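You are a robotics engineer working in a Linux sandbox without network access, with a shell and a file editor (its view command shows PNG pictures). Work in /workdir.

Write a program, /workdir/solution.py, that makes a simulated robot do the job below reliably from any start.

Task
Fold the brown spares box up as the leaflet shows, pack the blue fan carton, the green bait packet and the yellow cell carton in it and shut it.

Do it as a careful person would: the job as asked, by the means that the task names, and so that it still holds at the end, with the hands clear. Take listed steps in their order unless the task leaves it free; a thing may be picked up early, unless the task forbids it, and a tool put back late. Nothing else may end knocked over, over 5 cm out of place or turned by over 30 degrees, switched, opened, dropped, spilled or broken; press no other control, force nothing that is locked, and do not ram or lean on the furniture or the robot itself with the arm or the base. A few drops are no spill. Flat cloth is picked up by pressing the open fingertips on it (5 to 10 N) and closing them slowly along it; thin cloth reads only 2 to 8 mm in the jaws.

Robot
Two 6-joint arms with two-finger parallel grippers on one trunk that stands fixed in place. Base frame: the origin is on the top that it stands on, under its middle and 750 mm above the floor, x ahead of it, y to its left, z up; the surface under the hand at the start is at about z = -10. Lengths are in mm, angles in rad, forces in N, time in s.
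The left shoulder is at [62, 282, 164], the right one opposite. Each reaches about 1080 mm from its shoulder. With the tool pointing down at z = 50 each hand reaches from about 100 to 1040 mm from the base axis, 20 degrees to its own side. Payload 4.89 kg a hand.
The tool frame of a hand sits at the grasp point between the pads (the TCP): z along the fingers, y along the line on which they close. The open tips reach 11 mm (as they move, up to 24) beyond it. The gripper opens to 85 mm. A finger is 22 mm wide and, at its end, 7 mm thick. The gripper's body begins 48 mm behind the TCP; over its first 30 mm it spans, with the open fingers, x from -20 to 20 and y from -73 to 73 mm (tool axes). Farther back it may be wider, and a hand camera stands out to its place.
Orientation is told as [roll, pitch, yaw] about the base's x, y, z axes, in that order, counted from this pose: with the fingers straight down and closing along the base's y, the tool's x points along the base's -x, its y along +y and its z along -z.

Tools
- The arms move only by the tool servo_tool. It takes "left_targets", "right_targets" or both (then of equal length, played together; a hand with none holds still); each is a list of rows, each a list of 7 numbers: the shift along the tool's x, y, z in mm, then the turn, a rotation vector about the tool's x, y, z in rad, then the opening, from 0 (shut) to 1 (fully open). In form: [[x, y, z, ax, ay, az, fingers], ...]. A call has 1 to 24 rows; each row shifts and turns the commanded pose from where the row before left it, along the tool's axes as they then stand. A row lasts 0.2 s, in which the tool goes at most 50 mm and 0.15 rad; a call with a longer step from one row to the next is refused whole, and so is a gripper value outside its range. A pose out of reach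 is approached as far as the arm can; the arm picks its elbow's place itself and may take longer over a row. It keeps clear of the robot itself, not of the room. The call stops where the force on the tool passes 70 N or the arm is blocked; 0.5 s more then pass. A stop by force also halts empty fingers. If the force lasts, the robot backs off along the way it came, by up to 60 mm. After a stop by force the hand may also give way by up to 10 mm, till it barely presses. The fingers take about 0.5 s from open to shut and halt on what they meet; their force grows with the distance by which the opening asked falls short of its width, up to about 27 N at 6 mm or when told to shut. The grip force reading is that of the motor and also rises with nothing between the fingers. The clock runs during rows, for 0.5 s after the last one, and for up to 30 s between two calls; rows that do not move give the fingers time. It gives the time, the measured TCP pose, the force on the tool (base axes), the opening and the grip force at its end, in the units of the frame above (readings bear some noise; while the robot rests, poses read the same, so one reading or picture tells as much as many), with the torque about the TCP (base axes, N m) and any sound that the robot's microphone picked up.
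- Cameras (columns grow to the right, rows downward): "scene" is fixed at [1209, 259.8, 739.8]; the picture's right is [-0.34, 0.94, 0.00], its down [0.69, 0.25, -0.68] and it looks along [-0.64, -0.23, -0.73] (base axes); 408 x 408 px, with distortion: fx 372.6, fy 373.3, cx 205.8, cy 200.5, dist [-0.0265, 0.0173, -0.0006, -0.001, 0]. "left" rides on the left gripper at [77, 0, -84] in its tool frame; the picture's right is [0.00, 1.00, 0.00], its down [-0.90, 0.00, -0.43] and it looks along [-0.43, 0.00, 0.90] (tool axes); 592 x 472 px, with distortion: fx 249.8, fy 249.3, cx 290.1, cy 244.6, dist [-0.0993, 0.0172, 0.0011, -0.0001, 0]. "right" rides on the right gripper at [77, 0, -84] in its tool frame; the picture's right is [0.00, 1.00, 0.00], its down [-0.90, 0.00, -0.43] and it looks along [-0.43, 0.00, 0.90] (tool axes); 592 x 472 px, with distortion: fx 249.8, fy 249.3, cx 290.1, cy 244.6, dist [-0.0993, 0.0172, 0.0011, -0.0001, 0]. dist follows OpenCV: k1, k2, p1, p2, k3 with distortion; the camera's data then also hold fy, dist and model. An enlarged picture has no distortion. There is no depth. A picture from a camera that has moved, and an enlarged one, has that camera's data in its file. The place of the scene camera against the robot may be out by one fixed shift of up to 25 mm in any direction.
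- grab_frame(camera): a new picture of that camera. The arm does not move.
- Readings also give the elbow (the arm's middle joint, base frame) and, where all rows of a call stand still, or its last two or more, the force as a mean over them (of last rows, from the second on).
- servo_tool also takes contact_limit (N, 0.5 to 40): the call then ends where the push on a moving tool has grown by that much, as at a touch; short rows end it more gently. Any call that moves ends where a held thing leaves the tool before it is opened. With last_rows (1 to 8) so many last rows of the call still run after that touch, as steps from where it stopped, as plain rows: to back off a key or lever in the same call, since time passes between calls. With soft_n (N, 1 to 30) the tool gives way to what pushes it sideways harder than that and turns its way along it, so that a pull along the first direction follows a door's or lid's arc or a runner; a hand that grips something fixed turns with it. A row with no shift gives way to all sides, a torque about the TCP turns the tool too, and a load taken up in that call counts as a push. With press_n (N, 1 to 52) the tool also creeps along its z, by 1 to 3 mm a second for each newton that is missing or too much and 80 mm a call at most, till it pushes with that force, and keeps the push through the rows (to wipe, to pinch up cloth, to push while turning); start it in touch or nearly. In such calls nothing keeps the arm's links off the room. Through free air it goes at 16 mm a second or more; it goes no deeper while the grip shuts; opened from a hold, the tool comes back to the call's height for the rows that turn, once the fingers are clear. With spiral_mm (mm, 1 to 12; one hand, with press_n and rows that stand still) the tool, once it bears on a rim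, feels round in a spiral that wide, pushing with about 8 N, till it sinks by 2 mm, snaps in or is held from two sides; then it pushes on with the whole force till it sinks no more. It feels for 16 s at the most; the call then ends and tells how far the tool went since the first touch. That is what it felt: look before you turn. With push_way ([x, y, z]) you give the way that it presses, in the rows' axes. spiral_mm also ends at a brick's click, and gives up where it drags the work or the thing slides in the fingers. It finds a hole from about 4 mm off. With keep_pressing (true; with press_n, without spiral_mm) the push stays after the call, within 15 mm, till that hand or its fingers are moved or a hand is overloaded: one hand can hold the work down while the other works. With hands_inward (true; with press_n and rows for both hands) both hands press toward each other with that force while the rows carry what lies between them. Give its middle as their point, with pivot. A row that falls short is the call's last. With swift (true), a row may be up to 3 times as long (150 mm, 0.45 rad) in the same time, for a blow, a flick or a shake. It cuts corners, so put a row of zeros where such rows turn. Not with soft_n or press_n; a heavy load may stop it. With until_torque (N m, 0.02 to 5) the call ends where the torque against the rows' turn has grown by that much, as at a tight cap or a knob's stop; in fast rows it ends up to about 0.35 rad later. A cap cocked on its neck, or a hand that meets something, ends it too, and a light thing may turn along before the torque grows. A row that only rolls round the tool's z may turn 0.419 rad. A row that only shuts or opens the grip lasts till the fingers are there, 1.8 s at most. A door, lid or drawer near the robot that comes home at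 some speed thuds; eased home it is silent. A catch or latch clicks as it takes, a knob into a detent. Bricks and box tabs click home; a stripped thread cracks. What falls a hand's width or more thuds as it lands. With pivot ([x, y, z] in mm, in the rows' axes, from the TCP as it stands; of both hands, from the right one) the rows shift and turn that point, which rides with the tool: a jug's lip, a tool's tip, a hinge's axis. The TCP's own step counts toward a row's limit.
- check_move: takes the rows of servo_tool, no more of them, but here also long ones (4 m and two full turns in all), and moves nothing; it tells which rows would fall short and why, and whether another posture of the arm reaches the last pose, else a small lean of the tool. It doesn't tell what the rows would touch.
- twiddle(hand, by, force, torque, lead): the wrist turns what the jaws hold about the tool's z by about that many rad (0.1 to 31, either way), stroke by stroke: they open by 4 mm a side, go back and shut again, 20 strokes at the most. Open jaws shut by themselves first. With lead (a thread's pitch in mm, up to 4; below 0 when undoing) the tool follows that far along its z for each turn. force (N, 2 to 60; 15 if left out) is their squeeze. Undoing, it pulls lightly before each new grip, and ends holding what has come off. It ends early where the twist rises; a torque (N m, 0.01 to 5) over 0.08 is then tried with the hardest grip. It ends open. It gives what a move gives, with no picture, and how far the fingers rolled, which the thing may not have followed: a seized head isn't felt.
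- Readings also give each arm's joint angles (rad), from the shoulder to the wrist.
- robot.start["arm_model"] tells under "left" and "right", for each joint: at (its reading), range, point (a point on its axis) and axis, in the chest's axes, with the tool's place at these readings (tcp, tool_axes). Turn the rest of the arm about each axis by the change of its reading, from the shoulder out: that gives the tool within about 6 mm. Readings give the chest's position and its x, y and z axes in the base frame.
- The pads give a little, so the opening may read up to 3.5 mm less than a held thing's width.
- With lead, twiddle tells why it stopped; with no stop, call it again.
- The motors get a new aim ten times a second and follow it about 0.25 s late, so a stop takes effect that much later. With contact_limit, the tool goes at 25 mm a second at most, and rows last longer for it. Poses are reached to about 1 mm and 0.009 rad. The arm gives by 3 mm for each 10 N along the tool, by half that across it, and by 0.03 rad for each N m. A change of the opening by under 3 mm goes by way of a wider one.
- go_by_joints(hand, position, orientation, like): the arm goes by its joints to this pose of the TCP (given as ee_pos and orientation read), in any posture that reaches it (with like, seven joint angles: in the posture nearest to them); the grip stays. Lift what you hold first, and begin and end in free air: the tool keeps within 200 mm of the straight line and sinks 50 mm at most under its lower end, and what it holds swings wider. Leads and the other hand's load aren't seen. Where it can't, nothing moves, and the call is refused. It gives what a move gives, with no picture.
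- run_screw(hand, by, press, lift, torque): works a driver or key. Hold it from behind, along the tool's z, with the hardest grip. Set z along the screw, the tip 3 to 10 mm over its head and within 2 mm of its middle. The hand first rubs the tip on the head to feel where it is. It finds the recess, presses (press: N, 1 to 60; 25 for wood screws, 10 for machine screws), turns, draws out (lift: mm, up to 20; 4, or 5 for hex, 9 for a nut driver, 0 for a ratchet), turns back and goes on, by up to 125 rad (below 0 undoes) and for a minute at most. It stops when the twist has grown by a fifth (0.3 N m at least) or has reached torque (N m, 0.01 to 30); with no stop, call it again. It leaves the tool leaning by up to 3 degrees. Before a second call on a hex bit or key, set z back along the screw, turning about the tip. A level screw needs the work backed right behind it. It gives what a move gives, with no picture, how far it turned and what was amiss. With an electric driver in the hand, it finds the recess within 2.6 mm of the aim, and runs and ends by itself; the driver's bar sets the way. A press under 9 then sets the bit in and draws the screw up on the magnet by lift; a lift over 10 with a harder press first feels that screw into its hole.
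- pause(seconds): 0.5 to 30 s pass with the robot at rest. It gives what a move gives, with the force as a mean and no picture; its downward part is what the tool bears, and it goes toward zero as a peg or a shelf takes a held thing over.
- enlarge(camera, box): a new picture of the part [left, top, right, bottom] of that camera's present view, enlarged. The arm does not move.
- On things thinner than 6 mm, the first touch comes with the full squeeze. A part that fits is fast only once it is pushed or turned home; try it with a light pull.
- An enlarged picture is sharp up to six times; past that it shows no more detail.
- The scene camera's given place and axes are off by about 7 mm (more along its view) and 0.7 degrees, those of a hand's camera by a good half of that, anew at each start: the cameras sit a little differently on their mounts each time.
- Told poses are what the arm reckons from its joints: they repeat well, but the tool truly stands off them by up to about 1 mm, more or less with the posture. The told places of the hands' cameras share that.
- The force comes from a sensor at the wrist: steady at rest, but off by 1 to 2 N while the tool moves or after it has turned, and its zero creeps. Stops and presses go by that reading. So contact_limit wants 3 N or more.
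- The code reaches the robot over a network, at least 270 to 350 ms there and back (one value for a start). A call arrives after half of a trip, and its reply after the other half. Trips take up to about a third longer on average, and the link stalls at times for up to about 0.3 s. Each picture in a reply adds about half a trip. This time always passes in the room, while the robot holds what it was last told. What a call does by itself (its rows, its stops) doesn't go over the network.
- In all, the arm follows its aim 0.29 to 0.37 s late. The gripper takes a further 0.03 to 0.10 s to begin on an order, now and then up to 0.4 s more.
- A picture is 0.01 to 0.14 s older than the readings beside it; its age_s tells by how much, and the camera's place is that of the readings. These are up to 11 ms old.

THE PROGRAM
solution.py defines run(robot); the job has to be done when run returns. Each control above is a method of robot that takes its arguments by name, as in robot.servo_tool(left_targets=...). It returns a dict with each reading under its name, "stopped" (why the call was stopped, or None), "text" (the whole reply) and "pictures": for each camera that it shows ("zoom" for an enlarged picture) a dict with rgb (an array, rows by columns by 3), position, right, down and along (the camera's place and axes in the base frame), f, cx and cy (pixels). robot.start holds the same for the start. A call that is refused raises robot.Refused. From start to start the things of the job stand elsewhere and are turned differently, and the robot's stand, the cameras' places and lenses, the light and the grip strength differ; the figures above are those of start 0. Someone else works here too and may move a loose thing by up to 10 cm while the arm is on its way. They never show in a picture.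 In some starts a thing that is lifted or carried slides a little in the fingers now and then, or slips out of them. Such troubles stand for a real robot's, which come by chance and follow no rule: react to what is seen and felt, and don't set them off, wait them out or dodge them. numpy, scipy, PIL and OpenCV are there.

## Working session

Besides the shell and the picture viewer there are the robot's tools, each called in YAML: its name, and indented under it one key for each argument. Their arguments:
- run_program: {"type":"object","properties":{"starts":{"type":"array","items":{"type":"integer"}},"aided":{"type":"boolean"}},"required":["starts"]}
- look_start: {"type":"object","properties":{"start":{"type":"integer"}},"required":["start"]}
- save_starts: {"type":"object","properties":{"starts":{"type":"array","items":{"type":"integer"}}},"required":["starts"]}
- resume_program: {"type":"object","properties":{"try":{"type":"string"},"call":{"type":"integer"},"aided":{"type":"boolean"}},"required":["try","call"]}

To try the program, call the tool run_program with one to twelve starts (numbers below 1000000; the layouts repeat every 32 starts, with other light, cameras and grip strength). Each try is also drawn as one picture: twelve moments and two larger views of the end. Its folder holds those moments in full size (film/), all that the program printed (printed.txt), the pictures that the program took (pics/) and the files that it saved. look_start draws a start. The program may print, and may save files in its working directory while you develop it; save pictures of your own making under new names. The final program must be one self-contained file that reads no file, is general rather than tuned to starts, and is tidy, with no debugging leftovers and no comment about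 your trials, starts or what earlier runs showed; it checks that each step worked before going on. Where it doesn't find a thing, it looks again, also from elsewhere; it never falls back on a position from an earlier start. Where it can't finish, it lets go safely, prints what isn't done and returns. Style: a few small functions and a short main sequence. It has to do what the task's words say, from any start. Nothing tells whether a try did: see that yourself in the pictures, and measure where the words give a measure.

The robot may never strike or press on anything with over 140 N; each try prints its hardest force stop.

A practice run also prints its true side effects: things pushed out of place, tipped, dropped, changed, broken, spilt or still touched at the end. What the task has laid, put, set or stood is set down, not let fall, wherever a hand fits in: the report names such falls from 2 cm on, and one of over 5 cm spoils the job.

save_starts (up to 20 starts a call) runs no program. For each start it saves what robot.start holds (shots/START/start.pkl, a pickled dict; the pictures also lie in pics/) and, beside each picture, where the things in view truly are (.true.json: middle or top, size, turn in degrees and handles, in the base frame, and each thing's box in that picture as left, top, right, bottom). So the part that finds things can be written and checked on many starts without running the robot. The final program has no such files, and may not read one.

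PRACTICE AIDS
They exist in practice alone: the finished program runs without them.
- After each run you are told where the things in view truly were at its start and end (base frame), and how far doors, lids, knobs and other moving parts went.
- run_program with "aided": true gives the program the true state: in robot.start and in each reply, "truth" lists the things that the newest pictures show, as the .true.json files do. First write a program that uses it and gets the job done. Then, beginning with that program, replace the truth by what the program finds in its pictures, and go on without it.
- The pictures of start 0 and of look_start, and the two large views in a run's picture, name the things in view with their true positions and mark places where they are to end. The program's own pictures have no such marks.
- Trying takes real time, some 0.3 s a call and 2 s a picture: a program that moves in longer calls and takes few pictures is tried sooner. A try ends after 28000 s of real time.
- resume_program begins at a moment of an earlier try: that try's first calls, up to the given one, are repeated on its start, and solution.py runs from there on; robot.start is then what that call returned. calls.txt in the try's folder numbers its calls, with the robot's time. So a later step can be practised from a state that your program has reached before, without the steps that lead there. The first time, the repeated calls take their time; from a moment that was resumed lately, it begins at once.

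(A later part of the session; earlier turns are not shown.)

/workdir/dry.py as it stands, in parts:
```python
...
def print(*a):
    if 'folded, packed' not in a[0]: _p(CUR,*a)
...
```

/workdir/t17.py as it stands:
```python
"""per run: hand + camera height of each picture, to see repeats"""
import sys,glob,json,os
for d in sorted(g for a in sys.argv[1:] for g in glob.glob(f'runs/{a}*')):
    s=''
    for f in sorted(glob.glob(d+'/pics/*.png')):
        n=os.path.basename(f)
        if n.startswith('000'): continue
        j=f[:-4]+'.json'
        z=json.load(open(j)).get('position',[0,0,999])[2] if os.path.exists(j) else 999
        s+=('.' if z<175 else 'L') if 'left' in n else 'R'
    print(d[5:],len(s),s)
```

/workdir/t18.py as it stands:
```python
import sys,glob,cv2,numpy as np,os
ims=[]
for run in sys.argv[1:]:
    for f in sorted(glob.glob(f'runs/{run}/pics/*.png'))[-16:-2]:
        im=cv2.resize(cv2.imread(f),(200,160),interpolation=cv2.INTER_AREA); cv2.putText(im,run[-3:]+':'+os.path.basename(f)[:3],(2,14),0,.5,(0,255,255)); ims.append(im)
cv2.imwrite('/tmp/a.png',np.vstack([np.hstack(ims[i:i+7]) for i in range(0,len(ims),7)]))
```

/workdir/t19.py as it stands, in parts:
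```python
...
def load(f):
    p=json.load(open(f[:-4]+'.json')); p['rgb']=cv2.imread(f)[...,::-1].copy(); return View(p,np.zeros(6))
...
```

```bash
cd /workdir; python t17.py 073; cat runs/07[23]_*/printed.txt | sort | uniq -c; for d in shots/*; do [ -f $d/start.pkl ] || echo "no pkl: $d"; done; python - <<'E'
import os
print('missing of 1000-1098:',[i for i in range(1000,1099) if not os.path.exists(f'/workdir/shots/{i}/start.pkl')])
E
```

```text
073_start124 47 LLLLLLLLRRRLLLLLLLLRRRRLLLRLLLLLLLLLL.L..L..LRR
073_start125 47 LLLLLLLLRRRLLLLLLLLRRRRLLLRLLLLLLLLL..L..L..LRR
073_start126 46 LLLLLLLRRRLLLLLLLLRRRRLLLRLLLLLLLLL..L..L..LRR
073_start127 46 LLLLLLLRRRLLLLLLLLRRRRLLLRLLLLLLLLL..LL.LL.LRR
073_start151 50 LLLLLLLLRRRLLLLLLLLRRRRLLLRLLLLLLLLL..LL..LLL..LRR
073_start20001 47 LLLLLLLLRRRLLLLLLLLRRRRLLLRLLLLLLLLLL.L..L..LRR
073_start31107 47 LLLLLLLLRRRLLLLLLLLRRRRLLLRLLLLLLLLLL.L..LL.LRR
073_start45608 47 LLLLLLLLRRRLLLLLLLLRRRRLLLRLLLLLLLLL..L..L..LRR
073_start500013 49 LLLLLLLRRRLLLLLLLLRRRRLLLRLLLLLLLLLL..LL..LL..LRR
073_start77770 46 LLLLLLLRRRLLLLLLLLRRRRLLLRLLLLLLLLL..L..L..LRR
073_start900015 47 LLLLLLLRRRLLLLLLLLRRRRLLLRLLLLLLLLLL.LL..LL.LRR
     22 The box is folded, packed and shut.
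missing of 1000-1098: [1008, 1061]
```

```bash
cd /workdir && python - <<'E'
import glob,json,numpy as np
for d in sorted(glob.glob('runs/07[23]_*')):
    P=[(f,json.load(open(f))['position']) for f in sorted(glob.glob(d+'/pics/*left.json'))][1:]
    s=''.join('B' if p[0]>690 else ('f' if p[2]>230 else 'p') for f,p in P)
    i=s.index('p') if 'p' in s else 0
    hov=[np.array(p[:2]) for (f,p),c in zip(P,s) if c=='p']
    jumps=[round(float(np.linalg.norm(np.subtract(P[k][1][:2],P[k-1][1][:2])))) for k in range(1,len(s)) if s[k]==s[k-1]=='p']
    print(d[9:],s[:6],s[i-2:],jumps)
E
python t18.py 073_start151 073_start500013 072_start120
```

```text
start112 fffBfB BfpBppBppB [12, 12]
start113 fffBfB BBppBppBfpB [117, 9]
start114 fffBfB BBppBppBfpB [7, 8]
start115 fffBfB BfpBppBppB [12, 11]
start116 fffBfB BBppBppBfpB [9, 15]
start117 fffBfB BBppBppBppB [115, 11, 13]
start118 fffBfB BBppBppBppB [11, 9, 10]
start120 fffBfB BBppBppBfppB [118, 11, 31]
start121 fffBfB BfpBppBppB [9, 8]
start122 fffBfB BfppBppBppB [107, 10, 9]
start123 fffBfB BBppBppBfpB [8, 8]
start124 fffBfB BfpBppBppB [11, 9]
start125 fffBfB BBppBppBppB [9, 7, 8]
start126 fffBfB BBppBppBppB [9, 10, 9]
start127 fffBfB BBppBfpBfpB [12]
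start151 ffffBf BBppBfppBffppB [12, 7, 1]
start20001 fffBfB BfpBppBppB [10, 10]
start31107 fffBfB BfpBppBfpB [12]
start45608 fffBfB BBppBppBppB [100, 9, 63]
start500013 fffBfB BfppBfppBfppB [1, 1, 6]
start77770 fffBfB BBppBppBppB [88, 11, 8]
start900015 fffBfB BfpBfppBfpB [24]
```

View /tmp/a.png

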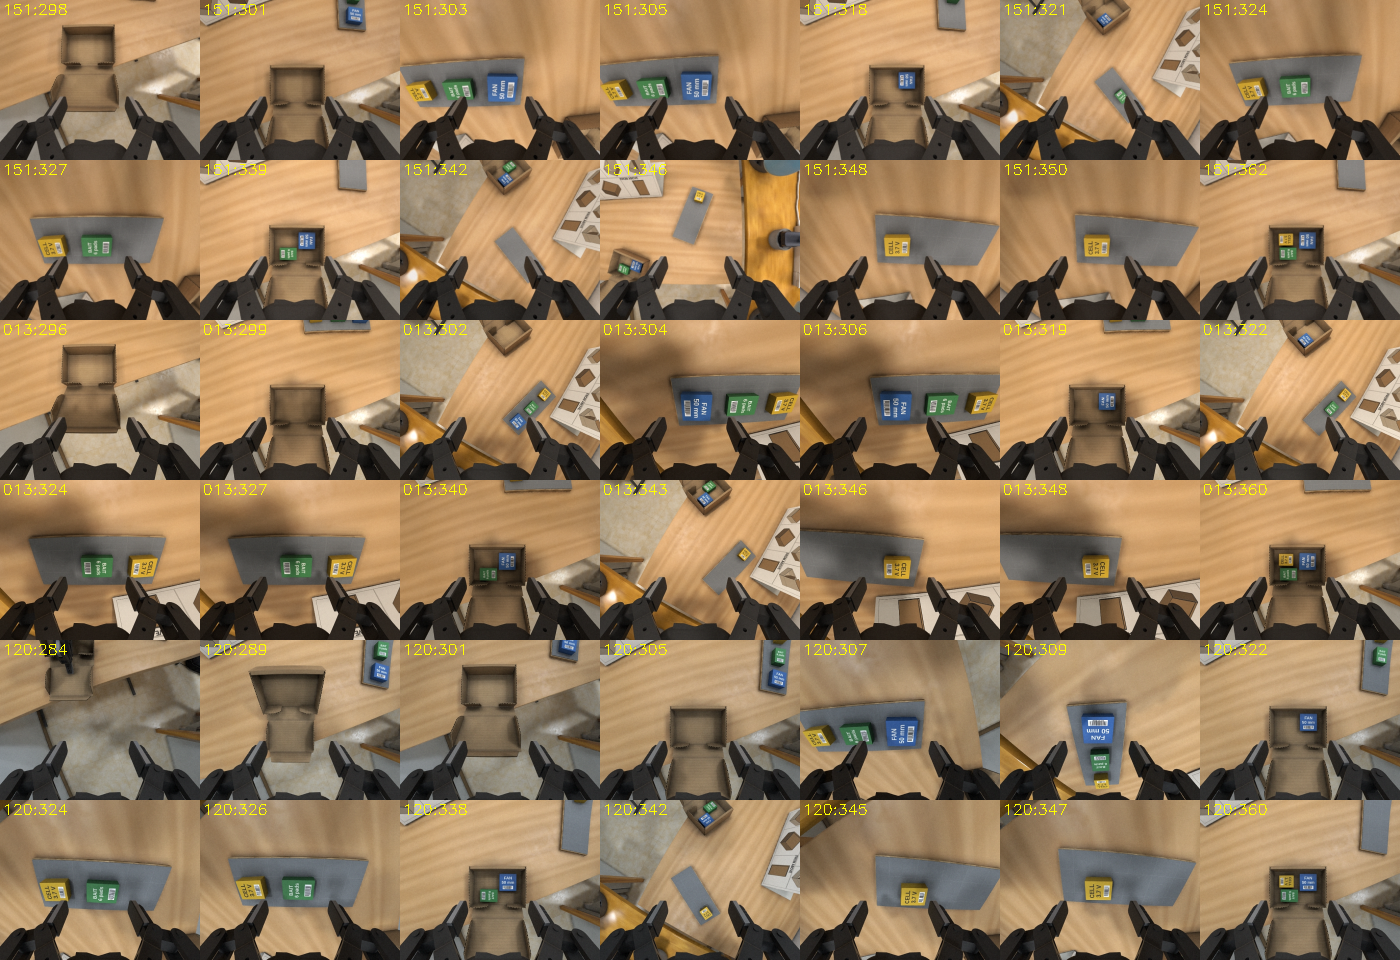

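```bash
cd /workdir && md5sum solution.py runs/073_start124/solution.py runs/072_start112/solution.py; grep -n -E "open\(|pickle|truth|\.load|print\(|#" solution.py; head -9 solution.py; python - <<'E'
import ast,re
s=open('/workdir/solution.py').read(); t=ast.parse(s)
names=[n.name for n in ast.walk(t) if isinstance(n,(ast.FunctionDef,ast.ClassDef))]+re.findall(r'^([A-Z_]+) =',s,re.M)
print('unused:',[n for n in names if len(re.findall(r'\b'+n+r'\b',s))<2])
E
```

```text
1d63798cb428dfb40ed806a97514eee8  solution.py
1d63798cb428dfb40ed806a97514eee8  runs/073_start124/solution.py
1d63798cb428dfb40ed806a97514eee8  runs/072_start112/solution.py
125:            # Rows are relative, so in free air the reckoned aim is drawn toward the readings.
365:# A tint is a test on the logarithms of red, green and blue, which makes it the same in any brightness.
388:        # The hand draws back as it rises, for the arm reaches less far up there.
732:    # The flap is bent less: its spring against the front wall is what keeps the lid shut.
809:        # Leaning toward its thin side makes a thing that stood on edge settle flat.
904:            print(f'Could not {step.__doc__}: {trouble}.')
915:    print('Not done: ' + '; '.join(step.__doc__ for step in steps) if steps else 'The box is folded, packed and shut.')
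import re
from collections import namedtuple
from contextlib import contextmanager, suppress

import cv2
import numpy as np
from scipy.ndimage import gaussian_filter, map_coordinates
from scipy.optimize import least_squares
from scipy.spatial.transform import Rotation
unused: ['run']
```

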